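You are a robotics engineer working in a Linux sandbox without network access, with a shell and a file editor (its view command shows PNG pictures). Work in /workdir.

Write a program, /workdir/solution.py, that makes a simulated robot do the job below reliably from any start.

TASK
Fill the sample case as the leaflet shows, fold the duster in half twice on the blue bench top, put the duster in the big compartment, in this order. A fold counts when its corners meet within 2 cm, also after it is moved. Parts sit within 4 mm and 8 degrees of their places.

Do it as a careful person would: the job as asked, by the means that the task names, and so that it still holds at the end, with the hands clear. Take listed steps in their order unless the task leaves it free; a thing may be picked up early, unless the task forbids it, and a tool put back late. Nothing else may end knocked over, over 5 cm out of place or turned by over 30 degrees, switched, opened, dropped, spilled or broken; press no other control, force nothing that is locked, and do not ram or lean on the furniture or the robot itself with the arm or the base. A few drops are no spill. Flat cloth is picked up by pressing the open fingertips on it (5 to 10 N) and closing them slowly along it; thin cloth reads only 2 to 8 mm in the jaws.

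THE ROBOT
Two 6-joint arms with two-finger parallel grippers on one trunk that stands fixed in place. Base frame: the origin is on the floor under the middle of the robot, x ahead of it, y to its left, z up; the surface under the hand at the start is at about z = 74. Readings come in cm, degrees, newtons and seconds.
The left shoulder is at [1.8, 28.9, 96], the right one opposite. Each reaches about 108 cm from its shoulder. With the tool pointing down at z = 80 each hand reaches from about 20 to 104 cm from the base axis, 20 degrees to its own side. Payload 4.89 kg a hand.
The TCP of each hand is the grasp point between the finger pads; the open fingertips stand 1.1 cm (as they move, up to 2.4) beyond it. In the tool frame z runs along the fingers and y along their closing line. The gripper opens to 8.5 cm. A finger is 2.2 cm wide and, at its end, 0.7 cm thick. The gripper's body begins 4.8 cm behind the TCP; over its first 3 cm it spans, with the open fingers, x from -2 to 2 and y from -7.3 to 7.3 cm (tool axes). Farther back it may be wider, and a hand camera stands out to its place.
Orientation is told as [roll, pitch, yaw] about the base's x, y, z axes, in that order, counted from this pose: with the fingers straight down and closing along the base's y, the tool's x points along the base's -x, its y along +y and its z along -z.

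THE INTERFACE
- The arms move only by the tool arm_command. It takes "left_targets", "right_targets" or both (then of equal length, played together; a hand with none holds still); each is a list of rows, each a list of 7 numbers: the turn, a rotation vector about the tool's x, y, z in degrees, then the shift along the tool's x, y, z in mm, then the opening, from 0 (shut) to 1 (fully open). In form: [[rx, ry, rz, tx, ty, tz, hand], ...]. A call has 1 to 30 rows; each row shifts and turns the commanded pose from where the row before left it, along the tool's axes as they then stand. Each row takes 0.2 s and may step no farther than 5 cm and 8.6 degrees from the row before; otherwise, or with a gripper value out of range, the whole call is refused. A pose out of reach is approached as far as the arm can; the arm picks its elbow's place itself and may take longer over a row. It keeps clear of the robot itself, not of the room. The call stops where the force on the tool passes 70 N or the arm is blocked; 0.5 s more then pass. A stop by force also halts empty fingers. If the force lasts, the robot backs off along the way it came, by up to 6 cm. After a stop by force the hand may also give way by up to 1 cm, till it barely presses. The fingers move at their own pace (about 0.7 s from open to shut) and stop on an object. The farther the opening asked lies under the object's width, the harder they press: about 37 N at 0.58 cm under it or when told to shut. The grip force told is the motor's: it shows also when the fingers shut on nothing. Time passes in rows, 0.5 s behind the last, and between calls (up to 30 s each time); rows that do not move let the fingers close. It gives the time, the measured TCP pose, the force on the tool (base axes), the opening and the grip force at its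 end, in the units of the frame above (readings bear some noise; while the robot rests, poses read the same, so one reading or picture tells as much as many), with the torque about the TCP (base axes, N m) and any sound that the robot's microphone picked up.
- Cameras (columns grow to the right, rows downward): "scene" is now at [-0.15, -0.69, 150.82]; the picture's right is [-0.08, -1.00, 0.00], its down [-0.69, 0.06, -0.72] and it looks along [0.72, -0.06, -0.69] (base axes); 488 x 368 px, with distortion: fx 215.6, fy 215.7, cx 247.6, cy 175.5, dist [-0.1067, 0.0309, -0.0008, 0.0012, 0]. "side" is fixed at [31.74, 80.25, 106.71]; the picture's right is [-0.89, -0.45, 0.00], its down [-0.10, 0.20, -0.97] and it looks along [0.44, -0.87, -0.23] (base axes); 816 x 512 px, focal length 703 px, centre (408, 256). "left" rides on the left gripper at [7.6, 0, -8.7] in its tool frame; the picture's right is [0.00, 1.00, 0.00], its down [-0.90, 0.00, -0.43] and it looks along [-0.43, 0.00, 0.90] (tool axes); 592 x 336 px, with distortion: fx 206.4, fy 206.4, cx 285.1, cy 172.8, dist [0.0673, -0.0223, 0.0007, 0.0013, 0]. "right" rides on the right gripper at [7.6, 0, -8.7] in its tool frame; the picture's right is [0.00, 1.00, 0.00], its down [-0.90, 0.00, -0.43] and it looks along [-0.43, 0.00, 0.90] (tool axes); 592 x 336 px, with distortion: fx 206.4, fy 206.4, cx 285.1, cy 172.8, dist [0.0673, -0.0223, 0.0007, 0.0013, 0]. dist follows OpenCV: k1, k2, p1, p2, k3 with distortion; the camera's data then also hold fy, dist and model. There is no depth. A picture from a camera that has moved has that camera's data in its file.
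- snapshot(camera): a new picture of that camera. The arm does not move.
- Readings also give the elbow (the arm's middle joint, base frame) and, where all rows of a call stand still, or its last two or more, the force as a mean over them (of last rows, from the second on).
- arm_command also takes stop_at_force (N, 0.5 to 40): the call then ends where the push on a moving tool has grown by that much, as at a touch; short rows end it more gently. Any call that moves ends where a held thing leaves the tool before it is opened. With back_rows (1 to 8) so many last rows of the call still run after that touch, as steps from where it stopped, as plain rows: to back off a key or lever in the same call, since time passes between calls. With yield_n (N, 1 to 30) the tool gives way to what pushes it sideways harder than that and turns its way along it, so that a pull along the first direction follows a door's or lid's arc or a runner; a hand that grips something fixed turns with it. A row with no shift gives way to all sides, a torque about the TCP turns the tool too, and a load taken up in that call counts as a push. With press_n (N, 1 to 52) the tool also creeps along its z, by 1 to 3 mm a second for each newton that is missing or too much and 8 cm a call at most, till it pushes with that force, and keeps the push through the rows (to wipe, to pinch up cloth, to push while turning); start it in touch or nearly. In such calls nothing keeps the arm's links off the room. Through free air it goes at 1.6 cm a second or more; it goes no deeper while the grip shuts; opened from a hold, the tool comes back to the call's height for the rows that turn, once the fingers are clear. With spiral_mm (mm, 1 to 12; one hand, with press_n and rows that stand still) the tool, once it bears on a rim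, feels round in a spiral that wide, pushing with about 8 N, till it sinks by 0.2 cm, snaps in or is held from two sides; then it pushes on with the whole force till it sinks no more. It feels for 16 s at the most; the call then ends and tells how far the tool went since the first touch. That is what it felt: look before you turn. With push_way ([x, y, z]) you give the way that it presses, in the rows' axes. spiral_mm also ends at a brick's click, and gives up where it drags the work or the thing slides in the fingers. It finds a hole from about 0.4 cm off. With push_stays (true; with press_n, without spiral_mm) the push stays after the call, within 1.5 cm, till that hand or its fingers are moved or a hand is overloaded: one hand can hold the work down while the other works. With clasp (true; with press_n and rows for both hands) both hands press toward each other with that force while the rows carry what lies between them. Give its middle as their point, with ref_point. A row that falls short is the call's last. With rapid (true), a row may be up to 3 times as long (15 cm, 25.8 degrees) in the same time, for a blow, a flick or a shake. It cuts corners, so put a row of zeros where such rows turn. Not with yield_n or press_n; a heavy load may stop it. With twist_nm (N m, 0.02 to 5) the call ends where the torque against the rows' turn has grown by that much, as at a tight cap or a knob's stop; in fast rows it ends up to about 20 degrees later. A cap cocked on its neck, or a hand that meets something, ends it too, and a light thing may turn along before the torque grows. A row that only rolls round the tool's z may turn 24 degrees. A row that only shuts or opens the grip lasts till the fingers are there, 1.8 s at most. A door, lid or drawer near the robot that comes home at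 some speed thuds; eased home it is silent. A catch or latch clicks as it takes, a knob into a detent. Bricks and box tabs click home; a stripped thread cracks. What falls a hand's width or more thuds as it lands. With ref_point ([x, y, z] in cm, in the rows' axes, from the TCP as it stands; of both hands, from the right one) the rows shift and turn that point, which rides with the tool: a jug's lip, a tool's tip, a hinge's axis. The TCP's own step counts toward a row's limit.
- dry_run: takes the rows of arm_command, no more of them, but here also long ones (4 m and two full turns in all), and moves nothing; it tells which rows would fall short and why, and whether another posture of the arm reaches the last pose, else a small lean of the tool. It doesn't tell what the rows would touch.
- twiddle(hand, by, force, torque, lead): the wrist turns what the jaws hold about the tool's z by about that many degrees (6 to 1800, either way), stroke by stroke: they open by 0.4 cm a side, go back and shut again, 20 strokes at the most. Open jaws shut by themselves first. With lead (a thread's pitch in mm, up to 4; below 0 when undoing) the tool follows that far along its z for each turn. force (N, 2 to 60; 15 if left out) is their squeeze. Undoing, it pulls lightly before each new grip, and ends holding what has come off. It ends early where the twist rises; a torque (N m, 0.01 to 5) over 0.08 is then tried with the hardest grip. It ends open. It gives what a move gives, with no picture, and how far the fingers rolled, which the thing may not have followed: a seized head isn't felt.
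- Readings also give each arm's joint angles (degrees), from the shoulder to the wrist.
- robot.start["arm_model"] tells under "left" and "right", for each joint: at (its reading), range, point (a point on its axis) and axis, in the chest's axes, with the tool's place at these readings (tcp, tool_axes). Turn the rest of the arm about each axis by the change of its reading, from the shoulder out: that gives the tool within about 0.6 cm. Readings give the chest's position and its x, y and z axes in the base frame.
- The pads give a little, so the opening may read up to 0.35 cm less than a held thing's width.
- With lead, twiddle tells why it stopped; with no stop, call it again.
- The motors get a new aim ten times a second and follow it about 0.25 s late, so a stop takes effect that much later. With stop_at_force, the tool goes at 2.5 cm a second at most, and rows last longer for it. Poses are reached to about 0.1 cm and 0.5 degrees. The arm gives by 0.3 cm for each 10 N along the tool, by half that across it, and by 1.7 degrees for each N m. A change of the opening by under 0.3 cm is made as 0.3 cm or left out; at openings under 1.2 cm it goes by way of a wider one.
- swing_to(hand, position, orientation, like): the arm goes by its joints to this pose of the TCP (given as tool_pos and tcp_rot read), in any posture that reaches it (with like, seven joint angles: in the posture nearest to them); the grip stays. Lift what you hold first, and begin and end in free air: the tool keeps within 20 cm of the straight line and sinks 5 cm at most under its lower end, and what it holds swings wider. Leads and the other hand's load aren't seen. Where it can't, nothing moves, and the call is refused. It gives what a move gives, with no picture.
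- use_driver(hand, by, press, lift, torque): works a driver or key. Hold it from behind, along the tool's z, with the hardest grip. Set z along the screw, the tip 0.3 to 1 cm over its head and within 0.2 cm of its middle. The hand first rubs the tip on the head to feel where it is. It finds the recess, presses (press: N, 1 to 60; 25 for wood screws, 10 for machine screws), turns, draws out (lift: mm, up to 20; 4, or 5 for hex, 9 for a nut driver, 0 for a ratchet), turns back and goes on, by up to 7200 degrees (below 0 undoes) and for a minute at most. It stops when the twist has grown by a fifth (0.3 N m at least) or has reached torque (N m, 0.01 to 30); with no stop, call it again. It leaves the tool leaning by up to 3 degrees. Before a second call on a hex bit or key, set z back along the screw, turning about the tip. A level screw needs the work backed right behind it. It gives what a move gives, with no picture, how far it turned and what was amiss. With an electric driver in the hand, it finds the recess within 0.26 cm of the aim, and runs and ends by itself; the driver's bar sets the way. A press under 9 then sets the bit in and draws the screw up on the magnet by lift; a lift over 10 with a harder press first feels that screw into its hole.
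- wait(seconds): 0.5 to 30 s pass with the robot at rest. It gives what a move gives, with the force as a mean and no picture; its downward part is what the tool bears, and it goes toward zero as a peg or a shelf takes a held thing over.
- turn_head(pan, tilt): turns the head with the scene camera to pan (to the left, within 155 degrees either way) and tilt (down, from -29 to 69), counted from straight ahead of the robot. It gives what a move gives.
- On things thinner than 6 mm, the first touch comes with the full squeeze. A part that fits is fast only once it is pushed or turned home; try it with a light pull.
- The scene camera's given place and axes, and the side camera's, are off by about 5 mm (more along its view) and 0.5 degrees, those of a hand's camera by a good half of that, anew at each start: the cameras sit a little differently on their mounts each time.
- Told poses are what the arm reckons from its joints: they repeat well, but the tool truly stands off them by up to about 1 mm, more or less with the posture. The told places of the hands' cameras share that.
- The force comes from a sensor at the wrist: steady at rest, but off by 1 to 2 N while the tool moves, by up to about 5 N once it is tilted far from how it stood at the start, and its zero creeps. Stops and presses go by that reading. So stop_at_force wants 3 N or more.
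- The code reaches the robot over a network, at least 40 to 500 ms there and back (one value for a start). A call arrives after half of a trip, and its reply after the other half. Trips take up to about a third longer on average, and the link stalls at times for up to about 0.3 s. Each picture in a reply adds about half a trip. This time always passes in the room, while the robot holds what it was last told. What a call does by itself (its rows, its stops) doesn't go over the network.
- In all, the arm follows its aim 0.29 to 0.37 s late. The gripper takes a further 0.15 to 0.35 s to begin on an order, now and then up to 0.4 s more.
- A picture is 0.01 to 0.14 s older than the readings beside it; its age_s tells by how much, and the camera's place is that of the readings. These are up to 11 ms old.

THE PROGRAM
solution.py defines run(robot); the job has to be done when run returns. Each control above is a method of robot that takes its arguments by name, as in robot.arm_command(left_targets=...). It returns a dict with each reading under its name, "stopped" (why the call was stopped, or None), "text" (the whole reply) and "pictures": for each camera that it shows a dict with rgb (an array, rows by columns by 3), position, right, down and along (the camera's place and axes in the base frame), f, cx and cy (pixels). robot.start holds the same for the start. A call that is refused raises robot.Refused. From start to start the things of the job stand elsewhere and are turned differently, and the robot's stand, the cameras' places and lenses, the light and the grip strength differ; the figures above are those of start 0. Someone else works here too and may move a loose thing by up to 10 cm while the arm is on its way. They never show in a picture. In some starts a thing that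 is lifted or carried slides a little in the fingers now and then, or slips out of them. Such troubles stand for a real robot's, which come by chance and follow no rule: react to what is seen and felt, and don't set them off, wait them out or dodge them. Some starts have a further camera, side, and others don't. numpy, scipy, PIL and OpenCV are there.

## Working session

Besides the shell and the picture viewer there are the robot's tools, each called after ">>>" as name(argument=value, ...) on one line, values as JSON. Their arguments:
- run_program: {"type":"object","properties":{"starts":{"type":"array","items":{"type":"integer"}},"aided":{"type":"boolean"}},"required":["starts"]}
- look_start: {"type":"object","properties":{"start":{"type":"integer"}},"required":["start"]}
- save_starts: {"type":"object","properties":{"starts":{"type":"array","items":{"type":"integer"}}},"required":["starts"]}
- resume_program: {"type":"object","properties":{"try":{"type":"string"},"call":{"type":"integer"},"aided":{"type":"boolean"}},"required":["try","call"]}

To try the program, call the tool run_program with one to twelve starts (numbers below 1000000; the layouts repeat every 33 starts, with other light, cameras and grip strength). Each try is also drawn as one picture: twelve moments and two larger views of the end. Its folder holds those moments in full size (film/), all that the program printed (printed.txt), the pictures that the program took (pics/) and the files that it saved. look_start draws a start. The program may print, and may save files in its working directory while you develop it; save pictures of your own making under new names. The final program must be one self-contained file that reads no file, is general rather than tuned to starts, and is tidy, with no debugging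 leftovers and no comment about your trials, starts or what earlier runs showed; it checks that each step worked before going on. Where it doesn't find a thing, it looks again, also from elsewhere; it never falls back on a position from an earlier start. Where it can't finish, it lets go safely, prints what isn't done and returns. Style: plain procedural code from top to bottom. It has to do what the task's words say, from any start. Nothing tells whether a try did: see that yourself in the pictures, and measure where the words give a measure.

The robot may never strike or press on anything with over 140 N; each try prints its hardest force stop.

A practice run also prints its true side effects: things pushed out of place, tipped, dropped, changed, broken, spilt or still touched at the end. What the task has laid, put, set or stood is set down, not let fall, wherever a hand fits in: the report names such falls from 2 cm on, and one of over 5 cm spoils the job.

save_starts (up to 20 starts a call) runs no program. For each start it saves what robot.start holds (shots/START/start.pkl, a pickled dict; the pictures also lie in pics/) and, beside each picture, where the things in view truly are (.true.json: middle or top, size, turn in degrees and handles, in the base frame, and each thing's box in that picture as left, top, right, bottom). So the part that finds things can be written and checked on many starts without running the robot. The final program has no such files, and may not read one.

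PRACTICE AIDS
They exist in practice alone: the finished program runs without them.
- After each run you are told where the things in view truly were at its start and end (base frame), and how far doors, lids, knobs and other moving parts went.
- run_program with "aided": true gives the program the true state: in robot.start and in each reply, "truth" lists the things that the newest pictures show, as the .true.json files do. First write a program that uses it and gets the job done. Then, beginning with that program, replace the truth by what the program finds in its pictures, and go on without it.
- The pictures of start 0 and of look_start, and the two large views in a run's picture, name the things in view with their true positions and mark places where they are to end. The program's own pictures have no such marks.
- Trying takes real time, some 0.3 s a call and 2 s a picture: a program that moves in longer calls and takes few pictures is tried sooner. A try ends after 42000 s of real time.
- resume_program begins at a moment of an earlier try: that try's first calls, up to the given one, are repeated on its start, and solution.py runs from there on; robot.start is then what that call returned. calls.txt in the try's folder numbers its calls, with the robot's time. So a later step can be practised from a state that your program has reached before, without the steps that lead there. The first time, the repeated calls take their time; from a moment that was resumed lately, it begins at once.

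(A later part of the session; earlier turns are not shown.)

```bash
cd /workdir; cat dev/parts.py; cat dev/fake.py; cat dev/t14.py; cat dev/off.py
```

```text
# ---------------------------------------------------------------- surveying

def empty_pockets():
    return [name for name in PARTS if name not in state['seated']]


def refit_case(picture, stress=()):
    """Brings the case's place up to date. Returns the picture as it fits the case, or None if the case is not there."""
    case, error, share = fit_case([picture], state['case'], empty_pockets() + list(stress))
    log('   case', case, share, error)
    if share < 0.5 or np.linalg.norm(case[:2] - state['case'][:2]) > 1.5:
        return None
    state['case'] = case
    return corrected(picture, error)


def survey(hand, y, x=69.0, z=112.0):
    """Looks down on the bench from high up, and notes where the case and the loose parts are."""
    park(OTHER[hand])
    travel(hand, leaning(hand, (x, y), z, 0.0, 8.0), opening=JAWS)
    picture = look(hand)
    if state['case'] is None or refit_case(picture) is None:
        case, score = spot_case(picture)
        case, _, share = fit_case([picture], case, empty_pockets())
        log('   spot case', case, score, share)
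        if score > 0.45 and share > 0.6:
            state['case'] = case
    if state['case'] is not None:
        for name in empty_pockets():
            part = spot_part(picture, name)
            if part is not None:
                state['parts'][name] = part
    return picture


def hand_for(y):
    return 'left' if y > 8 else 'right'


def find_case():
    state['case'], last = None, state['case']
    for y in ([] if last is None else [last[1]]) + [-10, 20, -40, 45, 5]:
        survey(hand_for(y), y)
        if state['case'] is not None:
            return True
    state['case'] = last
    return False


def find_part(name):
    for x, dy, z in ((69, -30, 112), (69, 0, 112), (82, -25, 102), (66, -25, 100), (80, 5, 100), (69, -55, 108), (69, 30, 108)):
        if name not in state['parts']:
            y = state['case'][1] + dy
            survey(hand_for(y), y, x, z)
    return state['parts'].get(name)


def calibrate(hand):
    """Finds how the hand's camera sits on its mount, from three views of the case."""
    park(OTHER[hand])
    target = np.array([min(state['case'][0], 78), np.clip(state['case'][1] * SIDE[hand], -10, 60) * SIDE[hand], BENCH])
    pictures = []
    for yaw, distance in ((-75, 30), (0, 42), (75, 30)):
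        q = viewing(hand, target, yaw + bearing(target - shoulder(hand)) / 2, distance)
        if q is not None:
            travel(hand, q, opening=JAWS)
            pictures.append(look(hand))
    if pictures:
        case, error, share = fit_case(pictures, state['case'], empty_pockets(), 0.3)
        log('calibrate', hand, len(pictures), case, error, share)
        if share > 0.7 and abs(error).max() < 1.5:
            state['case'], state['error'][hand] = case, state['error'][hand] + error


# ---------------------------------------------------------------- filling the case
# A hold is the place of a held part in the tool's axes and the tool's pitch against the part.

def hold_of(q, part):
    return axes(q).T @ (part[:3] - q[:3]), heading(q[3]) @ q[4:] - part[4]


def holding(hold, part):
    """The tool's pose that gives a held part this pose."""
    q = pose(part, part[2], part[3], heading(part[3]) * (hold[1] + part[4]))
    q[:3] -= axes(q) @ hold[0]
    return q


def held_part(hand, hold):
    q = where(hand)
    return np.array([*(q[:3] + axes(q) @ hold[0]), q[3], heading(q[3]) @ q[4:] - hold[1]])


def workable(hand, q):
    """Whether the hand can come down to this pose without its camera coming near the leaflet."""
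    camera = q[:3] + axes(q) @ CAMERA
    return camera[0] < max(q[0] + 4.5, 101) and all(reachable(hand, p, 80.2) for p in (q, shifted(q, dz=3), drawn_back(q, 9)))


def grasp_yaws(hand, part, pitch, twist=0, roll=0):
    """The yaws with which the hand can take the part, the one that leaves the wrist most room first."""
    poses = [tips_at(part, part[2], part[3] + twist + flip, 3.0, pitch, roll) for flip in (0, 180)]
    return [q[3] for q in sorted(poses, key=lambda q: abs(posture(hand, q)[3])) if workable(hand, q)]


def hover_shift(pitch):
    """How far beyond its pocket a part has to hover for the camera to see the pocket's near end."""
    return 1.6 if pitch < 15 else 0.0


def insertion(hand, name, pitch):
    """The yaw and the dip with which the hand can put the part in its pocket, or None."""
    for dip in (DIP, -DIP):
        for yaw in grasp_yaws(hand, seat(name), pitch):
            hover = tips_at(seat(name)[:2] + heading(yaw) * hover_shift(pitch), HOVER + 0.5, yaw, 1.2, pitch)
            entry = tips_at(seat(name), FOAM + 1.0, yaw, 1.2, pitch + dip)
            if pitch + dip < 37 and reachable(hand, hover, 80.2) and reachable(hand, entry, 80.2):
                return yaw, dip
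    return None


def take(hand, name, part, yaw, pitch, roll=0, rise=0.15):
    """Looks at the part from close by, feels for the surface beside it and grips it. Returns the hold, or None."""
    width, length, _ = SIZE[name]
    twist = np.radians(abs(wrap(yaw - part[3], 180)))
    across_jaws = length if twist > 1 else width
    opening = min(JAWS, length + 1.2 if twist > 1 else width / np.cos(twist) + 2.2 * np.tan(twist) + 1.6)
    park(OTHER[hand])
    travel(hand, drawn_back(tips_at(part, part[2], yaw, opening, pitch, roll), 9), opening=opening)
    seen = spot_part(look(hand), name)
    log('   seen', seen, 'for', part)
    state['parts'].pop(name, None)
    if seen is None:
        return None
    turn = wrap(seen[3] - part[3], 180)
    if np.linalg.norm(seen[:2] - part[:2]) > 2.0 or abs(turn) > 12:
        state['parts'][name] = seen
        return None
    q = tips_at(seen, seen[2], yaw + turn, opening, pitch, roll)
    go(hand, drawn_back(q, 3.5))
    go(hand, drawn_back(q, 0.5), stop_at_force=4)
    if where(hand)[2] < q[2] + 0.7:
        go(hand, shifted(q, dz=-1.1), step=0.25, stop_at_force=3.5)
    above = where(hand)[2] - q[2]
    log('   touch', above)
    if above > (0.45 if seen[2] == BENCH else 1.0):
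        state['hindered'].add(name)
        go(hand, drawn_back(where(hand), 5))
        return None
    q = shifted(q, dz=above + rise + finger_length(across_jaws) - finger_length(opening))
    go(hand, q)
    jaws([hand], 0.0)
    log('   gap', gap(hand))
    if not across_jaws - 0.35 < gap(hand) < across_jaws + (0.6 if twist < 0.1 else 1.5):
        let_go(hand, opening)
        return None
    return hold_of(where(hand), np.array([*seen[:2], seen[2] + above, q[3], 0.0]))


def let_go(hand, opening):
    jaws([hand], min(opening, JAWS))
    go(hand, shifted(where(hand), dz=3))


def carry(hand, hold, part):
    """Lifts the held part just over the case's rim and brings it to this pose. Returns whether it is still held."""
    width = gap(hand)
    now = held_part(hand, hold)
    height = CARRY if np.linalg.norm(part[:2] - now[:2]) > 3 else HOVER
    if not go(hand, shifted(where(hand), dz=max(height - now[2], 0))):
        go(hand, shifted(holding(hold, part), dz=height - part[2]), holding(hold, part), step=4.0)
    return gap(hand) > width - 0.5


def set_down(hand, hold, name, part):
    """Lays the held part on the bench in this pose, by touch."""
    if carry(hand, hold, part + [0, 0, HOVER - BENCH, 0, 0]):
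        q = holding(hold, part)
        if not go(hand, shifted(q, dz=1.2), stop_at_force=4):
            go(hand, shifted(q, dz=-1.0), step=0.25, stop_at_force=3.5)
        state['parts'][name] = part
    let_go(hand, gap(hand) + 1.6)


def free_spot(near, suits, half=(5.5, 3.6)):
    """A pose for a part on a bare piece of the bench that suits the given test, or None."""
    picture = survey(hand_for(state['case'][1] - 8), state['case'][1] - 8)
    bare = np.uint8((likeness(picture, 'bench') > 0.5) & (picture['light'] > 105)) * picture['shown']
    cloth = np.uint8(likeness(picture, 'yellow') > 0.5)
    cloth = cv2.dilate(cv2.erode(cloth, np.ones((9, 9))), np.ones((35, 35)))
    footprint = np.stack(np.meshgrid(*(np.linspace(-h, h, int(h * 3)) for h in half)), -1)
    spots = [np.array([x, state['case'][1] + dy, BENCH, yaw, 0.0])
             for x in range(66, 92, 2) for dy in range(-56, 42, 2) for yaw in range(0, 180, 30)]
    for spot in sorted(spots, key=lambda spot: np.linalg.norm(spot[:2] - near[0]) + np.linalg.norm(spot[:2] - near[1]) + spot[0]):
        points = placed(spot[[0, 1, 3]], footprint)
        if points[..., 0].min() > 61.5 and sample(bare, project(picture, raised(points, BENCH))).all():
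            ways = np.linspace(near, [spot[:2]] * 2, 30)
            if not sample(cloth, project(picture, raised(ways, BENCH + 2))).any() and suits(spot):
                return spot
    return None


def rough_grasp(name, part):
    """Any way to take the part: the hand, its yaw, pitch and roll. None if there is none."""
    twists = (90, 0) if name in state['hindered'] else (0, 15, -15, 30, -30)
    options = [(twist, pitch, roll) for twist in twists for pitch in range(-35, 36, 5) for roll in (0, 8, -8, 16, -16, 24, -24)]
    for twist, pitch, roll in sorted(options, key=lambda o: twists.index(o[0]) / 2 + abs(o[1]) / 25 + abs(o[2]) / 5):
        for hand in (hand_for(part[1]), OTHER[hand_for(part[1])]):
            for yaw in grasp_yaws(hand, part, pitch, twist, roll):
                return hand, yaw, pitch, roll
    return None


def relay(name, part, suits, half=(5.5, 3.6)):
    """Brings the part to a bare spot that suits the given test. Returns whether it got there."""
    grasp = rough_grasp(name, part)
    state['hindered'].discard(name)
    if grasp is None:
        return False
    hand, yaw, pitch, roll = grasp
    twist = 90 * round(wrap(yaw - part[3], 180) / 90)
    spot = free_spot([part[:2], seat(name)[:2]], lambda spot: grasp_yaws(hand, spot, pitch, twist) and suits(spot), half)
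    log('   relay', grasp, spot)
    hold = None if spot is None else take(hand, name, part, yaw, pitch, roll)
    if hold is None:
        return False
    if roll:
        hold = np.array([0, 0, finger_length(gap(hand)) + 0.5]), pitch
    set_down(hand, hold, name, np.array([*spot[:3], grasp_yaws(hand, spot, pitch, twist)[0], 0.0]))
    if name in state['parts']:
        state['parts'][name] = spot
    return name in state['parts']


def set_upright(name):
    """Rolls a stick that lies on its side back onto its base, holding it by its ends."""
    def rollers(spot):
        return [(hand, yaw) for hand in HANDS[::-1] for yaw in grasp_yaws(hand, spot, 30, 90) if yaw in grasp_yaws(hand, spot, -40, 90)]

    part = find_part(name)
    if part is None or not relay(name, part, rollers, (7.0, 4.5)):
        return
    hand, yaw = rollers(state['parts'][name])[0]
    for first, last in ((-40, 30), (30, -40)):
        hold = take(hand, name, state['parts'][name], yaw, first)
        if hold is None:
            return
        middle = held_part(hand, hold) + [0, 0, 0.6, 0, 0]
        hold = hold_of(where(hand), middle)
        rolled = middle + [0, 0, 0, 0, last - first]
        go(hand, holding(hold, middle + [0, 0, 1.2, 0, 0]), holding(hold, rolled + [0, 0, 1.2, 0, 0]))
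        go(hand, holding(hold, rolled), step=0.25, stop_at_force=3.5)
        let_go(hand, JAWS)
        part = np.array([*middle[:2], BENCH, yaw + 90, 0.0])
        yaws = grasp_yaws(hand, part, 0)
        if not yaws or take(hand, name, part, yaws[0], 0) is None:
            return
        state['parts'][name] = np.array([*where(hand)[:2], BENCH, where(hand)[3], 0.0])
        upright = gap(hand) < ON_ITS_SIDE
        let_go(hand, 3.0)
        if upright:
            return


def dipped(goal, name, dip, inset, z, aside):
    """The part's pose with one end low at the height z, that end lying inset from its place in the pocket."""
    end = -np.sign(dip) * SIZE[name][1] / 2
    low = np.array([*placed(goal[[0, 1, 3]], (end - np.sign(end) * inset, aside)), z, goal[3], dip])
    return nudged(low, np.array([-end, 0, 0, 0, 0]))


def insert(hand, hold, name, yaw, dip):
    """Dips one end of the held part into its pocket, draws it against the pocket's end and levels it.

    Returns 'in', 'lost', or 'held' if the part has to be laid down and taken anew.
    """
    for aside in (0.0, 0.09, -0.09, 0.0):
        goal = seat(name)
        goal[3] = yaw + wrap(goal[3] - yaw, 180)
        if not carry(hand, hold, nudged(goal, np.array([hover_shift(hold[1]), 0, HOVER - FLOOR, 0, 0]))):
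            return 'lost'
        picture = look(hand)
        picture['shown'] *= distance_from(picture, name, held_part(hand, hold)) > 12
        picture = refit_case(picture, [name] * 2)
        if picture is None:
            return 'held'
        part, share = fit_part(picture, name, held_part(hand, hold), (0.5, 0.3, 0.15, 0.3, 2), 9)
        log('   in hand', part_axes(part).T @ (part[:3] - held_part(hand, hold)[:3]), (part - held_part(hand, hold))[3:], share, filled(picture, name, part))
        if share < 0.45 or abs(part[4]) > 10:
            return 'held'
        hold = hold_of(where(hand), part)
        goal = seat(name)
        goal[3] = yaw + wrap(goal[3] - yaw, 180)

        def aim(tilt, inset, z):
            return holding(hold, dipped(goal, name, tilt, inset, z, aside))

        go(hand, aim(dip, 0.4, FOAM + 1.4), aim(dip, 0.4, FOAM + 0.3))
        log('   entry', within(goal[[0, 1, 3]], where(hand)[:2]) - within(goal[[0, 1, 3]], aim(dip, 0.4, FOAM + 0.3)[:2]))
        stopped = go(hand, aim(dip, 0.4, FOAM - 0.45), step=0.25, stop_at_force=3.5)
        log('   dipped', within(goal[[0, 1, 3]], where(hand)[:2]) - within(goal[[0, 1, 3]], aim(dip, 0.4, FOAM + 0.3)[:2]), state['now'][hand + '_wrist_force'])
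        if not stopped:
            go(hand, aim(dip, -0.03, FOAM - 0.45), aim(dip / 2, -0.06, FOAM - 0.4))
            log('   half', state['now'][hand + '_wrist_force'])
            if not go(hand, aim(dip / 4, -0.06, FOAM - 0.4), aim(dip / 100, -0.06, FOAM - 0.3), step=0.2, stop_at_force=6):
                go(hand, aim(dip / 100, -0.03, FLOOR - 0.2), step=0.2, stop_at_force=3.5)
            log('   depth', FOAM - held_part(hand, hold)[2], held_part(hand, hold)[4], state['now'][hand + '_wrist_force'])
            if held_part(hand, hold)[2] < FOAM - 0.25:
                let_go(hand, SIZE[name][0] + 1.0)
                return 'in'
    return 'held'


def sits_well(hand, name, yaw):
    """Looks at the part's pocket from the side, where a part that is not fully down stands out."""
    views = [viewing(hand, seat(name)[:3], turn, 19, aside) for turn in (yaw, yaw + 180) for aside in (13, -13)]
    for q in sorted((q for q in views if q is not None), key=lambda q: abs(wrap(q[3] - yaw)) + q[0])[:2]:
        travel(hand, q)
        picture = look(hand)
        state['seated'].add(name)
        picture = refit_case(picture)
        state['seated'].discard(name)
        if picture is not None and lies_flat(picture, name):
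            return True
    return False


def route(name, part):
    """The hand and its pitch that take the part from this pose straight to its pocket, or None."""
    for pitch in (0, 5, 10, -5, 15, -10, 20, -15, 25, -20, -25, 30):
        for hand in HANDS[::-1]:
            if grasp_yaws(hand, part, pitch) and insertion(hand, name, pitch):
                return hand, pitch
    return None


def put_in(name):
    """One go at bringing a part to its pocket. Returns whether it sits there."""
    part = find_part(name)
    log(name, part, '#%d' % state.get('n', 0), state['now']['time_s'])
    if part is None:
        return False
    way = route(name, part) if part[2] < BENCH + 0.3 and name not in state['hindered'] else None
    if way is None:
        relay(name, part, lambda spot: route(name, spot))
        return False
    hand, pitch = way
    log('   way', way, insertion(hand, name, pitch))
    rise = 0.55 - 0.004 * abs(pitch) if name in STICKS else 0.7
    hold = take(hand, name, part, grasp_yaws(hand, part, pitch)[0], pitch, rise=rise)
    if hold is None:
        return False
    origin = held_part(hand, hold)
    if name in STICKS and gap(hand) > ON_ITS_SIDE:
        let_go(hand, 3.0)
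        state['parts'][name] = origin
        set_upright(name)
        return False
    yaw, dip = insertion(hand, name, pitch)
    outcome = insert(hand, hold, name, yaw, dip)
    log('   outcome', outcome)
    if outcome == 'held':
        set_down(hand, hold, name, origin)
        find_case()
    return outcome == 'in' and sits_well(hand, name, yaw)


def fill_case():
    """Puts the parts in, in the leaflet's order. Returns those that it could not."""
    for _ in range(3):
        for name in empty_pockets():
            if any(put_in(name) for _ in range(8)):
                state['seated'].add(name)
        picture = refit_case(survey(hand_for(state['case'][1]), state['case'][1], z=104))
        if picture is not None:
            log('final', [round(filled(picture, name, seat(name)), 2) for name in PARTS])
            state['seated'] = {name for name in state['seated'] if filled(picture, name, seat(name)) > 0.3}
        if not empty_pockets():
            break
    return empty_pockets()
exec(open('/workdir/dev/off.py').read()); exec(open('/workdir/dev/cloth.py').read())
def rep(*a): pass
base=shot('006_start16',46)['pic']
class Fake:
    def __init__(s):
        s.R={h:DOWN.copy() for h in HANDS}; s.p={h:np.array([55.,30*SIDE[h],104]) for h in HANDS}; s.g={h:8.5 for h in HANDS}; s.t=0; s.poly=None; s.n=0
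    def read(s):
        o={'stopped':None,'time_s':s.t}
        for h in HANDS:
            o[h+'_tool_pos']=list(s.p[h]); o[h+'_tcp_rot']=list(Rotation.from_matrix(s.R[h]@DOWN).as_euler('xyz',degrees=True)); o[h+'_finger_gap']=max(s.g[h],0.25); o[h+'_wrist_force']=[0,0,0]
        return o
    def arm_command(s,**k):
        n=0; s.n+=1
        for h in HANDS:
            rows=k.get(h+'_targets') or []; n=max(n,len(rows)); assert len(rows)<=30
            bad=0
            for r in rows:
                r=np.array(r); assert np.linalg.norm(r[:3])<=8.6 and np.linalg.norm(r[3:6])<=50 and 0<=r[6]<=1,r
                s.p[h]=s.p[h]+s.R[h]@r[3:6]/10; s.R[h]=s.R[h]@Rotation.from_rotvec(r[:3],degrees=True).as_matrix(); s.g[h]=r[6]*8.5
                state['now'].update(s.read()); q=where(h)
                if not reachable(h,q,81) or (s.p[h]+s.R[h]@CAMERA)[2]<77.5: bad=(q,posture(h,q),(s.p[h]+s.R[h]@CAMERA)[2])
            if bad: print('   unreachable',h,bad[0],np.array(bad[1]),bad[2])
            if 'press_n' in k and rows: s.p[h][2]-=0.5
        s.t+=0.2*n+0.9; return s.read()
    def snapshot(s,camera):
        R=s.R[camera]; pic={k:base[k] for k in ('f','fy','cx','cy','dist')}
        pic.update(position=s.p[camera]+R@CAMERA,right=R@[0,1,0],down=R@unit([-.9,0,-.43]),along=R@unit([-.43,0,.9]))
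        rgb=np.zeros((336,592,3),np.uint8); rgb[:]=(100,147,200)
        v,u=np.indices((336,592)); xy=unproject(pic,np.stack([u,v],-1),74.2).reshape(336,592,2)
        P=s.poly.pop(0) if len(s.poly)>1 else s.poly[0]; P=np.array([zone(*p)[:2] for p in P]); P=P[::int(np.sign(cv2.contourArea(np.float32(P),True)))]
        m=np.all([(xy-a)@across(b-a)>0 for a,b in zip(P,np.roll(P,-1,0))],0); rgb[m]=(240,215,80)
        s.t+=0.5; return {**s.read(),'pictures':{camera:{**pic,'rgb':rgb}}}
def setup(outer,margin,front):
    f=Fake(); state.update(robot=f,now=f.read(),error={h:np.zeros(6) for h in HANDS},gain={h:np.ones(3,np.float32) for h in HANDS},opening={h:8.5 for h in HANDS},
        outer=outer,inner=OTHER[outer],margin=margin,front=front,case=np.array([front+24,SIDE[outer]*(margin-15),90.]))
    state['cloth side']={h:1 for h in HANDS}; return f
rect=lambda a,b,c,d:[(a,b),(c,b),(c,d),(a,d)]
exec(open('/workdir/dev/fake.py').read())
for cfg in (('left',18,56),('left',19,61),('right',14,61),('left',-14,56)):
    f=setup(*cfg); outer=state['outer']; print(cfg); T=lambda n,r:print(' ',n,r,round(f.t))
    f.poly=[rect(18,8,32,22)]; park(state['inner']); o=look_down(outer,zone(22,17)); T('draw',draw_out(o)); put_down()
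    f.poly=[[(4,18),(12,10),(34,18),(12,26)],[(7,5),(15,13),(8,40),(0,13)],[(4,24),(28,5),(28,38)]]
    o=look_down(outer,zone(18,17)); T('spread',spread(o,tail_of(o,180))); put_down(); park(state['inner'])
    f.poly=[rect(4,4,33,34)]; o=look_down(outer,zone(18,17)); c=near_edge(o); T('fold',first_fold(c)); release(HANDS); park(state['inner'])
    f.poly=[rect(4,4,19,34)]; o=look_down(outer,zone(12,19),34); T('fold2',second_fold(o,(3.6,1,0))); print('  ',fingertips(outer),zone(11.5,7.6))
    for v in ('corner','inner','centre','near'):
        f.poly=[rect(4,4,19,19)]; o=look_down(outer,zone(12,12),28); T(v,stow(o,v))
import pickle,glob,os,sys,time
sys.path.insert(0,'/workdir')
from mont import mont
exec(open('/workdir/dev/const.py').read()); exec(open('/workdir/dev/core.py').read()); exec(open('/workdir/dev/see.py').read()); exec(open('/workdir/dev/parts.py').read())
exec(open('/workdir/dev/clsee.py').read())
def log(*a): pass
np.set_printoptions(precision=2,suppress=True,linewidth=200)
DEBUG=0
def shots(run,n=999):
    out=[]; G={}
    for f in sorted(glob.glob(f'/workdir/runs/{run}/s[0-9]*.pkl'),key=lambda f:int(os.path.basename(f)[1:].split('_')[0])):
        d=pickle.load(open(f,'rb')); d['cam']=f[:-4].split('_')[-1]; d['file']=os.path.basename(f); out.append(d)
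        if len(out)<=n: d['pic']=balanced(d['pic'],G.get(d['cam'],np.ones(3,np.float32))); G[d['cam']]=d['pic']['gain']; d['pic']['shown']=past_fingers(d['pic'],d['now'].get(d['cam']+'_finger_gap',0))
    return out
def tr(d,name): return [t for t in d['now'].get('truth') or [] if t['name']==name]
def tcase(d):
    t=[t for t in tr(d,'sample case') if t['centre'][0]>60]; return np.array(t[0]['centre'][:2]+[t[0]['yaw']],float) if t else None
def bgr(p): return cv2.cvtColor(p['rgb'],cv2.COLOR_RGB2BGR)

def tparts(d):
    out={}
    st=tr(d,'neon sample')
    if len(st)==8: out.update(zip(STICKS,st))
    for n in PARTS[8:]:
        if tr(d,n): out[n]=tr(d,n)[0]
    return out
def shot(run,n):
    f=glob.glob(f'/workdir/runs/{run}/s{n:03d}_*.pkl')[0]; d=pickle.load(open(f,'rb')); d['cam']=f[:-4].split('_')[-1]
    p=d['pic']
    if d['cam'] in d.get('error',{}): p=corrected(p,d['error'][d['cam']])
    d['pic']=balanced(p,np.ones(3,np.float32)); d['pic']['shown']=past_fingers(d['pic'],d['now'].get(d['cam']+'_finger_gap',0)); return d
def nums(run): return sorted(int(os.path.basename(f)[1:].split('_')[0]) for f in glob.glob(f'/workdir/runs/{run}/s[0-9]*.pkl'))

def draw_cloth(d,size=48,cell=0.16,label='',centre=None,z=74.2):
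    t=(tr(d,'duster') or [None])[0]; state.setdefault('front',56); ol=cloth_outline(d['pic'])
    c=centre if centre is not None else (ol.max(0)+ol.min(0))/2 if ol is not None else np.array(t['centre'][:2])
    o=c-size/2; im=plan_view(d['pic'],bgr(d['pic']),o,(size+.001,size+.001),cell,z); P=lambda p:tuple(int(v) for v in ((np.array(p[:2])-o)[::-1]/cell))
    if ol is not None:
        for k in cloth_corners(ol):
            col=(0,120,0) if squareness(k)>0.4 else (90,90,90)
            for e,r in zip(k['edges'],k['runs']): cv2.line(im,P(k['tip']),P(k['tip']+e*min(r,4)),col,1)
            cv2.putText(im,'%d/%.1f'%(k['angle'],squareness(k)),P(k['tip']-heading(k['inward'])*2+(0,-2)),0,0.33,(255,255,255),1)
        for a,b in clean_edges(ol): cv2.line(im,P(a['tip']),P(b['tip']),(255,0,255),1)
    if t:
        for k,p in enumerate(t['own_corners']):
            cv2.circle(im,P(p),3,(0,0,255),1); cv2.putText(im,f'{k}',P(np.array(p[:2])+0.8),0,0.35,(0,0,255),1)
    cv2.putText(im,f"{label} {t and t['lies_open']}",(3,12),0,0.4,(255,255,255),1)
    return im
```

```bash
cd /workdir; ls runs/010_start16 | head -80; ls runs/010_start16/film; cat runs/010_start16/log.txt | cut -c1-260 | head -70; cat shots/0/*scene*.true.json 2>/dev/null | head -c 300; ls shots/0 shots/0/*
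```

```text
calls.txt
film
film.png
log.txt
pics
printed.txt
s003_right.pkl
s006_left.pkl
s008_left.pkl
s011_right.pkl
s013_right.pkl
s015_right.pkl
s018_left.pkl
s020_left.pkl
s030_left.pkl
s038_right.pkl
s048_left.pkl
s058_left.pkl
s066_right.pkl
s076_left.pkl
s088_left.pkl
s090_left.pkl
s095_right.pkl
s102_left.pkl
s103_right.pkl
s109_left.pkl
s114_left.pkl
s120_left.pkl
s130_right.pkl
solution.py
00_0s.png
01_20s.png
02_42s.png
03_61s.png
04_84s.png
05_101s.png
06_124s.png
07_151s.png
08_178s.png
09_213s.png
10_253s.png
11_289s.png
   spot case [82.25, -21.26, 86.72] 0.8 1.0
calibrate left 2 [82.31, -21.28, 86.64] [-0.18, 0.2, 0.38, -0.14, 0.15, 0.14] 0.98
calibrate right 3 [82.34, -21.48, 86.77] [-0.28, -0.15, 0.49, 0.1, 0.24, -0.06] 1.0
zone left -6.07 58.0 [[94.0, -10.0, 74.0]]
look #20 t 44.9 real 156 l [77.4, 10.9, 110.6, 0.0, 0.2, 0.0] F [0.0, 0.2, -0.2] gap 3.6  ([[72.5, 21.6, 76.4], [78.9, 19.2, 74.1], [88.8, 15.8, 74.1], [75.2, 18.8, 77.0]], 0.2, 79.5)
== attempt 0 area 168.75 (array([73.09362502, 21.70763721]), 126, (14.200000000000001, 4.4)) False
   pinch [75.94, 25.16] -83.46 [76.14, 23.37, 76.3, 6.54, 0.0, 0.0]
pinched #23 t 51.5 real 236 l [76.3, 21.7, 77.0, 6.5, 0.4, 0.2] F [0.9, 1.8, 6.9] gap 0.63  ([[72.5, 21.2, 74.9], [78.9, 18.5, 74.1], [89.6, 16.3, 74.1], [74.7, 18.1, 75.3]], 0.22, 79.2)
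brought #25 t 56.9 real 332 l [58.1, 11.8, 119.4, 90.0, -0.2, 0.1] F [0.7, 0.9, -0.4] gap 0.24  ([[56.8, 7.9, 115.7], [49.9, 13.9, 95.4], [52.1, 16.3, 99.2], [56.9, 8.4, 113.8]], 0.1, 118.6)
brought #26 t 61.5 real 401 l [90.1, 12.0, 79.0, 89.9, 0.0, 0.0] F [1.1, -0.5, 0.4] gap 0.24  ([[88.9, 8.1, 76.5], [73.8, 15.0, 74.1], [78.4, 18.7, 74.1], [89.6, 9.2, 75.7]], 0.25, 79.2)
== draw_out True
released #28 t 65.6 real 480 l [88.3, 12.0, 85.5, 89.9, 0.1, -0.0] F [0.6, 0.2, 0.1] gap 3.6  ([[86.1, 8.0, 77.7], [71.6, 15.3, 74.1], [76.6, 19.7, 74.1], [87.6, 9.6, 75.9]], 0.26, 79.0)
look #30 t 68.5 real 492 l [73.4, 10.9, 110.6, 0.1, 0.1, -0.1] F [0.7, 0.1, -0.2] gap 3.6  ([[86.1, 8.0, 77.7], [71.6, 15.3, 74.1], [76.6, 19.7, 74.1], [87.6, 9.6, 75.9]], 0.26, 79.0)
== attempt 1 area 219.77 (array([69.95449974, 13.73583793]), 73, (9.200000000000001, 5.800000000000001)) False
   pinch [76.55, 8.02] 71.43 [77.12, 9.73, 76.3, -18.57, 0.0, 0.0]
pinched #33 t 75.2 real 551 l [77.8, 11.3, 76.9, -18.5, 0.5, -0.4] F [0.3, -2.2, 7.4] gap 0.63  ([[86.1, 8.3, 78.0], [70.8, 14.3, 74.1], [76.9, 20.6, 74.1], [87.1, 9.7, 75.9]], 0.24, 79.1)
   natural -180.0
brought #35 t 79.8 real 607 l [62.8, -2.1, 115.3, 0.0, 0.1, 0.2] F [0.2, 0.2, -1.0] gap 0.21  ([[61.4, -7.0, 90.0], [57.5, -0.9, 106.4], [67.1, -3.1, 94.2], [67.0, 1.2, 84.0]], 0.14, 114.0)
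brought #36 t 84.2 real 655 l [64.0, 33.9, 78.8, -0.1, 0.1, -0.1] F [0.8, -0.7, -0.1] gap 0.21  ([[58.4, 22.7, 74.1], [57.1, 30.2, 73.7], [66.3, 16.7, 74.3], [70.7, 14.4, 74.1]], 0.3, 77.8)
look #38 t 87.7 real 698 r [64.8, 4.0, 96.8, -0.2, -0.1, -0.2] F [-0.1, -0.2, 0.0] gap 3.63  ([[58.4, 22.7, 74.1], [57.1, 30.2, 73.7], [66.3, 16.7, 74.3], [70.7, 14.4, 74.1]], 0.3, 77.8)
   pinch [72.76, 10.78] 124.77 [71.74, 12.26, 76.3, 34.77, 0.0, 0.0]
pinched #41 t 93.9 real 771 r [70.9, 13.6, 76.7, 34.6, 0.2, 0.4] F [1.0, -2.0, 7.1] gap 0.69  ([[58.5, 22.7, 74.1], [57.1, 30.2, 73.6], [66.1, 16.1, 74.1], [71.0, 14.7, 74.0]], 0.29, 77.6)
brought #43 t 98.1 real 816 r [59.0, -1.1, 105.5, -0.2, 0.0, 0.0] F [0.1, -0.1, -0.9] gap 0.27 l [59.1, 20.3, 105.4, -0.1, 0.1, -0.0] F [1.2, -0.1, -0.4] gap 0.21  ([[58.8, 13.5, 81.0], [53.8, 22.1, 96.6], [56.6, 10.7, 88.0], [59.7, -2.6, 101.0]], 0.21, 104.7)
brought #44 t 101.2 real 846 r [84.0, -1.0, 79.8, -0.1, -0.1, 0.0] F [-0.2, 0.2, -0.1] gap 0.27 l [83.8, 20.3, 79.7, -0.1, -0.2, 0.0] F [0.6, 0.3, -0.2] gap 0.21  ([[64.2, 11.7, 74.5], [76.1, 22.5, 74.3], [70.8, 11.2, 75.9], [84.6, -2.8, 75.7]], 0.46, 79.1)
released #46 t 105.3 real 888 l [83.8, 18.5, 86.2, 0.2, -0.2, -0.0] F [-0.1, -0.1, -0.7] gap 3.6  ([[65.0, 12.4, 74.5], [77.9, 22.7, 74.5], [72.0, 12.0, 75.8], [84.6, -2.9, 75.7]], 0.47, 79.2)
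look #48 t 107.1 real 907 l [69.2, 16.0, 100.8, 0.2, -0.1, -0.0] F [0.8, 0.0, -0.4] gap 3.6  ([[65.0, 12.4, 74.5], [77.9, 22.7, 74.5], [72.0, 12.0, 75.8], [84.6, -2.9, 75.7]], 0.47, 79.2)
   pinch [65.08, 12.55] -4.19 [66.88, 12.42, 76.3, 85.81, 0.0, 0.0]
pinched #51 t 114.7 real 993 l [68.5, 12.2, 76.5, 85.6, 0.4, -0.2] F [-1.7, 0.4, 6.4] gap 0.0  ([[68.5, 12.2, 74.0], [76.8, 22.6, 74.5], [71.6, 11.9, 76.1], [84.5, -2.9, 75.7]], 0.44, 79.1)
== spread False
released #55 t 124.8 real 1095 r [84.0, -2.8, 86.4, -0.1, 0.0, 0.0] F [-0.3, -0.3, -0.4] gap 3.6  ([[65.5, 12.2, 74.3], [76.8, 22.6, 74.4], [71.7, 11.9, 76.2], [85.0, -2.5, 75.1]], 0.46, 79.1)
look #58 t 131.6 real 1113 l [73.4, 10.8, 110.4, 0.2, -0.2, 0.1] F [1.1, 0.0, -0.2] gap 3.6  ([[65.5, 12.2, 74.3], [76.8, 22.6, 74.4], [71.7, 11.9, 76.2], [85.0, -2.5, 75.1]], 0.46, 79.1)
== attempt 2 area 417.59 (array([65.64301132, 12.38827136]), 94, (13.0, 6.2)) False
   pinch [70.89, 5.55] 42.97 [72.21, 6.77, 76.3, -47.03, 0.0, 0.0]
pinched #61 t 138.3 real 1168 l [73.5, 7.9, 76.6, -46.8, 0.0, 0.1] F [0.0, -1.6, 6.9] gap 0.33  ([[65.6, 11.0, 74.7], [76.8, 22.6, 74.4], [71.9, 11.6, 76.3], [84.9, -2.8, 75.0]], 0.44, 79.1)
   natural -180.0
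brought #63 t 142.2 real 1229 l [63.0, -1.9, 115.5, -0.1, 0.0, 0.0] F [1.0, 0.2, -0.2] gap 0.27  ([[58.0, -6.3, 110.7], [57.0, -0.9, 85.9], [66.9, -5.4, 80.6], [69.9, -1.1, 97.4]], 0.12, 114.3)
brought #64 t 146.6 real 1289 l [64.0, 33.8, 78.8, -0.2, -0.0, -0.2] F [0.3, 0.3, 0.0] gap 0.27  ([[58.6, 32.4, 74.2], [57.3, 14.1, 69.3], [64.3, 6.0, 74.1], [72.0, 19.4, 74.1]], 0.35, 78.0)
look #66 t 150.8 real 1351 r [65.1, 3.9, 96.7, -0.1, 0.3, -0.0] F [0.0, -0.4, -0.4] gap 3.6  ([[58.6, 32.5, 74.2], [57.1, 14.2, 69.3], [64.3, 6.0, 74.1], [72.0, 19.5, 74.1]], 0.35, 78.0)
   pinch [65.47, 4.97] 97.15 [65.25, 6.76, 76.3, 7.15, 0.0, 0.0]
pinched #69 t 157.9 real 1469 r [65.1, 8.6, 76.5, 6.7, 0.0, -0.1] F [0.2, -1.9, 6.4] gap 0.15  ([[58.6, 32.5, 74.2], [57.0, 14.3, 69.2], [64.2, 8.5, 74.0], [72.0, 19.5, 74.1]], 0.33, 77.7)
brought #71 t 161.2 real 1523 r [59.1, -1.2, 105.4, 0.4, -0.2, 0.4] F [-0.3, -0.1, -0.2] gap 0.12 l [59.0, 24.2, 105.4, -0.1, 0.1, -0.1] F [0.8, 0.4, -0.6] gap 0.27  ([[51.2, 24.4, 101.3], [56.4, 13.1, 78.2], [56.1, -2.3, 102.3], [64.2, 13.4, 91.5]], 0.25, 104
brought #72 t 164.4 real 1568 r [84.1, -1.2, 80.0, -0.1, 0.0, 0.1] F [-0.1, 0.1, 0.0] gap 0.12 l [84.1, 24.3, 79.9, 0.3, -0.1, -0.1] F [0.3, 0.2, -0.1] gap 0.27  ([[78.6, 21.1, 74.3], [61.2, 12.9, 74.1], [80.6, -1.6, 77.7], [87.2, 12.8, 74.1]], 0.58, 78.7)
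released #74 t 168.5 real 1613 l [84.0, 22.5, 86.4, 0.4, 0.1, -0.1] F [0.5, 0.0, 0.0] gap 3.6  ([[78.2, 21.3, 74.5], [61.2, 12.9, 74.1], [80.6, -1.6, 77.7], [87.3, 12.8, 74.1]], 0.59, 77.7)
look #76 t 170.2 real 1632 l [69.2, 15.9, 100.8, -0.1, -0.0, -0.1] F [0.4, 0.2, -0.5] gap 3.6  ([[78.2, 21.3, 74.5], [61.2, 12.9, 74.1], [80.6, -1.6, 77.7], [87.3, 12.8, 74.1]], 0.59, 77.7)
   pinch [61.18, 13.02] 2.26 [62.98, 13.09, 76.3, 92.26, -0.0, 0.0]
pinched #79 t 177.9 real 1709 l [64.8, 13.1, 76.5, 92.4, 0.1, -0.4] F [-1.4, -0.5, 6.6] gap 0.21  ([[78.0, 21.3, 74.5], [64.7, 13.1, 74.1], [80.6, -1.6, 77.7], [87.3, 12.8, 74.1]], 0.57, 77.7)
brought #81 t 183.2 real 1775 r [58.0, 1.1, 106.4, 45.0, 0.2, -0.2] F [0.0, -0.2, -0.4] gap 0.09 l [58.0, 24.9, 106.4, -45.0, 0.2, 0.4] F [0.7, 0.3, -0.7] gap 0.21  ([[65.5, 26.2, 78.7], [58.2, 24.8, 104.0], [56.6, -0.3, 105.3], [55.9, 0.3, 78.8]], 0.16, 105.3
   stopped: stopped in row 15 (right hand): the held thing left the tool
brought #82 t 187.0 real 1820 r [87.7, 0.7, 77.4, 44.8, 4.3, 2.2] F [-0.1, -0.2, 0.1] gap 0.0 l [87.9, 24.8, 77.4, -44.9, -0.1, -0.1] F [0.8, -0.1, -0.4] gap 0.21 stopped in row 15 (r ([[65.2, 27.6, 74.9], [88.1, 24.6, 74.9], [84.1, 0.6, 74.8], [64.5, -0.2, 75
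== spread False
released #86 t 197.4 real 1921 l [89.1, 26.1, 83.8, -44.9, -0.1, -0.1] F [0.8, -0.1, -0.7] gap 3.63  ([[65.1, 27.6, 75.0], [88.9, 25.2, 74.1], [83.6, 0.6, 74.5], [64.5, -0.2, 75.2]], 0.76, 77.2)
look #88 t 200.0 real 1937 l [73.5, 10.9, 110.6, 0.1, 0.2, 0.2] F [1.2, 0.8, -0.6] gap 3.63  ([[65.1, 27.6, 75.0], [88.9, 25.2, 74.1], [83.6, 0.6, 74.5], [64.5, -0.2, 75.2]], 0.76, 77.2)
== attempt 3 area 659.08 (array([63.99098078, -0.46379316]), 105, (10.200000000000001, 10.4)) True
look #90 t 202.2 real 1945 l [68.5, 28.0, 90.9, 0.0, -0.1, -0.2] F [0.5, 0.6, 0.0] gap 3.63  ([[65.1, 27.6, 75.0], [88.9, 25.2, 74.1], [83.6, 0.6, 74.5], [64.5, -0.2, 75.2]], 0.76, 77.2)
   pinch [65.44, 27.85] -55.97 [66.45, 26.36, 76.3, 34.03, 0.0, 0.0]
pinched #93 t 208.5 real 1995 l [67.5, 25.0, 76.5, 34.1, 0.3, 0.1] F [-0.9, 1.5, 8.6] gap 0.21  ([[67.3, 25.0, 74.5], [89.1, 25.1, 74.2], [83.6, 0.6, 74.5], [64.5, -0.1, 75.2]], 0.75, 77.2)
look #95 t 212.8 real 2042 r [67.3, -0.6, 90.9, -0.2, -0.1, 0.1] F [-0.5, -0.4, 0.1] gap 3.6  ([[67.3, 24.9, 74.5], [89.1, 25.1, 74.2], [83.6, 0.6, 74.5], [64.5, -0.1, 75.2]], 0.75, 77.2)
   pinch [63.96, -0.43] 47.5 [65.17, 0.9, 76.3, -42.5, 0.0, 0.0]
pinched #98 t 220.9 real 2119 r [66.4, 2.3, 76.5, -42.6, 0.3, 0.4] F [-1.2, -1.8, 6.6] gap 0.33  ([[67.3, 24.9, 74.5], [89.0, 25.1, 74.2], [83.5, 0.5, 74.5], [66.6, 2.1, 75.6]], 0.73, 77.1)
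   grips 2.29 [-0.02, 11.4, 37.1] [0.02, -11.32, -39.6]
brought #100 t 224.3 real 2158 l [58.0, 24.4, 106.4, 36.9, -0.2, -0.1] F [0.8, -0.1, -0.3] gap 0.21 r [58.0, 1.7, 106.5, -39.6, 0.0, -0.3] F [0.1, 0.0, -0.5] gap 0.33  ([[57.8, 24.2, 104.5], [59.6, 25.1, 79.1], [58.2, -3.6, 80.2], [58.2, 1.6, 105.5]], 0.21, 10
brought #101 t 228.1 real 2201 l [69.5, 24.4, 85.8, 37.3, 0.3, 0.3] F [0.5, 0.5, -0.1] gap 0.21 r [69.6, 1.6, 85.7, -39.6, -0.1, 0.2] F [0.3, -0.4, -0.3] gap 0.33  ([[69.3, 24.4, 83.8], [63.5, 25.2, 74.1], [64.9, -3.6, 74.9], [69.7, 1.5, 84.8]], 0.46, 84.9)
below #103 t 228.1 real 2208  ([[69.3, 24.3, 83.8], [63.5, 25.2, 74.1], [64.9, -3.6, 74.9], [69.7, 1.5, 84.8]], 0.46, 84.9)
   below (array([63.3, 25.6]), 89, 1.0) (array([65.1, -3.7]), 94, 1.0)
brought #104 t 231.0 real 2240 l [65.8, 22.5, 77.0, 40.6, 0.1, -0.2] F [0.7, 0.3, 0.6] gap 0.21 r [67.2, -0.2, 77.0, -35.9, -0.1, -0.3] F [0.1, 0.0, 0.9] gap 0.33  ([[65.7, 22.3, 75.0], [63.8, 25.1, 74.1], [64.1, -4.0, 74.9], [67.4, -0.3, 76.1]], 0.48, 76.3)
== first_fold True
released #106 t 235.1 real 2278 l [64.7, 23.8, 83.4, 40.6, 0.1, -0.2] F [0.7, 0.5, -0.4] gap 3.6 r [66.1, -1.6, 83.5, -35.9, -0.0, -0.2] F [-0.5, -0.1, -0.3] gap 3.6  ([[63.9, 24.7, 74.6], [63.7, 25.1, 74.1], [64.1, -4.0, 74.9], [65.7, -1.6, 75.4]], 0.48, 76.1
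look #109 t 241.0 real 2294 l [69.6, 12.9, 98.7, -0.2, -0.2, 0.1] F [0.7, 0.7, -0.5] gap 3.6  ([[63.9, 24.7, 74.6], [63.7, 25.1, 74.1], [64.1, -4.0, 74.9], [65.7, -1.6, 75.4]], 0.48, 76.1)
== box [69.96, 10.94, 90.0] [30.12, 14.4] 0.94
   pinch [69.96, 26.0] 270.0 [69.96, 24.2, 76.3, 0.0, 0.0, 0.0]
shots/0/start.pkl

shots/0:
pics
start.pkl

shots/0/pics:
000_left.json
000_left.png
000_left.true.json
000_right.json
000_right.png
000_right.true.json
000_scene.json
000_scene.png
000_scene.true.json
000_side.json
000_side.png
000_side.true.json
```

View /workdir/start0/pics/000_side.png

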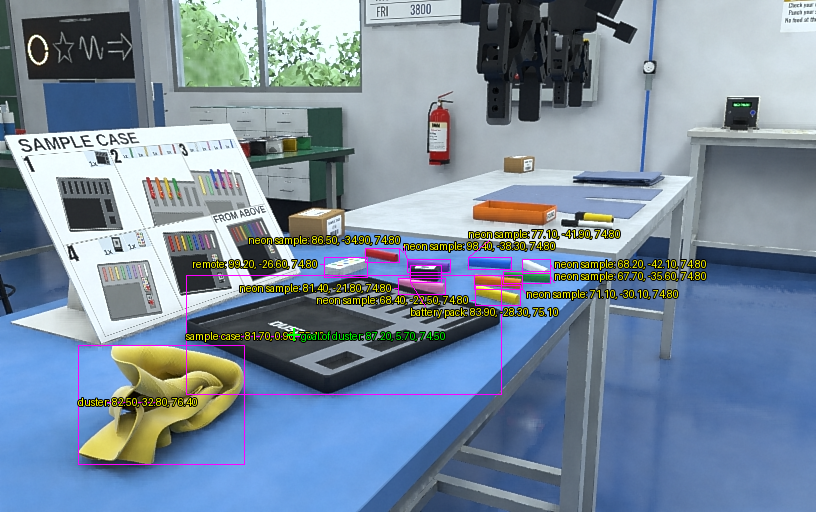

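```bash
cd /workdir; cat dev/t_kin.py | head -70; python3 - <<'E'
import pickle,numpy as np
s=pickle.load(open('shots/0/start.pkl','rb'))
for j in s['arm_model']['left']['joints'] if isinstance(s['arm_model']['left'],dict) and 'joints' in s['arm_model']['left'] else [s['arm_model']['left']]: print(j)
import json
for t in json.load(open('shots/0/pics/000_scene.true.json')) if isinstance(json.load(open('shots/0/pics/000_scene.true.json')),list) else json.load(open('shots/0/pics/000_scene.true.json')).values():
    if isinstance(t,dict) and t.get('name') in('duster','blue bench top','sample case'): print(t)
    elif isinstance(t,list): print([u for u in t if isinstance(u,dict) and u.get('name') in ('duster','blue bench top','sample case')])
E
cat tl.py; cat cv.py
```

```text
import pickle,glob
exec(open('dev/core.py').read())
for f in sorted(glob.glob('runs/003_start0/*.pkl')):
    d=pickle.load(open(f,'rb')); state['now']=d['st']
    for h in HANDS:
        q=where(h); j=d['st'][h+'_joint angles']
        print(h,np.round(q,1),np.round(posture(h,q),1),j, round(np.sqrt(42.5**2+39.2**2+2*42.5*39.2*np.cos(np.radians(j[3]))),1))
for y in (170,-170,150,200): print(unwound('left',pose((70,0),80,y)),unwound('right',pose((70,0),80,y)))
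{'at': [17.66, 9.81, 0.0, 93.9, 103.77, 89.99, 17.66], 'range': [[-170.0, 170.0], [-95.0, 112.0], [0.0, 0.0], [2.0, 164.0], [-66.0, 273.0], [-170.0, 170.0], [-175.0, 175.0]], 'point': [[6.0, 42.0, 0.0], [1.81, 28.85, 0.0], [1.81, 28.85, 0.0], [12.69, 39.14, 41.88], [48.98, 27.58, 32.59], [45.12, 15.48, 32.59], [54.66, 12.44, 22.6]], 'axis': [[0.0, 0.0, -1.0], [0.3034, 0.9529, 0.0], [0.0, 0.0, 0.0], [0.3034, 0.9529, 0.0], [-0.3034, -0.9529, 0.0], [0.9529, -0.3034, 0.001], [-0.0009, 0.0004, 1.0]], 'slides': [False, False, False, False, False, False, False], 'tcp': [54.67, 12.43, 8.39], 'tool_axes': [[-1.0, 0.0001, -0.0009], [0.0001, 1.0, -0.0004], [0.0009, -0.0004, -1.0]]}
[{'name': 'sample case', 'centre': [81.7, 0.9, 75.1], 'size': [29.0, 33.0, 2.2], 'yaw': 165.0, 'tilt': 0, 'foot_top_z': [74.0, 76.2], 'box': [193, 148, 267, 196]}, {'name': 'duster', 'centre': [82.5, 32.8, 76.4], 'corners': [[91.5, 28.5, 74.5], [83.6, 42.7, 75.2], [78.6, 42.4, 76.4], [83.4, 22.0, 74.1]], 'top_z': 82.3, 'own_corners': [[78.6, 42.4, 76.4], [83.4, 36.8, 74.1], [91.5, 28.5, 74.5], [81.4, 40.2, 76.4]], 'lies_open': 0.2, 'box': [151, 156, 192, 180]}, {'name': 'blue bench top', 'top': [94.0, 10.0, 74.0], 'size': [134.0, 66.0], 'yaw': -90.0}]
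import sys,re
for r in sys.argv[1:]:
    out=[]
    for l in open(f'runs/{r}/log.txt'):
        w=l.split()
        if l.startswith('zone'): out.append('[front %s]'%w[3])
        elif l.startswith('== attempt'): out.append('\n  A%s'%w[2])
        elif l.startswith('== box'): out.append('box')
        elif l.startswith('=='): out.append(' '.join(w[1:]))
        elif w[0] in('pinched','brought'): out.append(w[0][0]+w[1]+'('+','.join(re.findall(r'gap ([\d.]+)',l))+')')
        elif w[0]=='look': out.append('L'+w[1]+':'+(re.findall(r'\]\], ([\d.]+)',l) or ['?'])[0])
        elif w[0]=='stopped:': out.append('STOP '+' '.join(w[4:12]))
    print(r,' '.join(out))
# usage: cv.py out cols size run[:from-to] ...   plan views of the cloth pictures
import sys
exec(open('/workdir/dev/off.py').read())
out,cols,px=sys.argv[1],int(sys.argv[2]),int(sys.argv[3]); ims=[]
for a in sys.argv[4:]:
    r,_,rng=a.partition(':'); ns=nums(r)
    if ',' in rng: ns=[int(n) for n in rng.split(',') if n]
    else:
        lo,hi=(rng or '22-999').split('-'); ns=[n for n in ns if int(lo)<=n<=int(hi)]
    for n in ns:
        d=shot(r,n); bt=tr(d,'blue bench top'); state['front']=bt[0]['top'][0]-38 if bt else 56
        if not tr(d,'duster'): continue
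        size=float(os.environ.get('SIZE',48))
        ims.append(draw_cloth(d,size,size/px,label=f"{r.replace('start','')} {n}"))
cv2.imwrite(out,mont(ims,cols)); print(len(ims))
```

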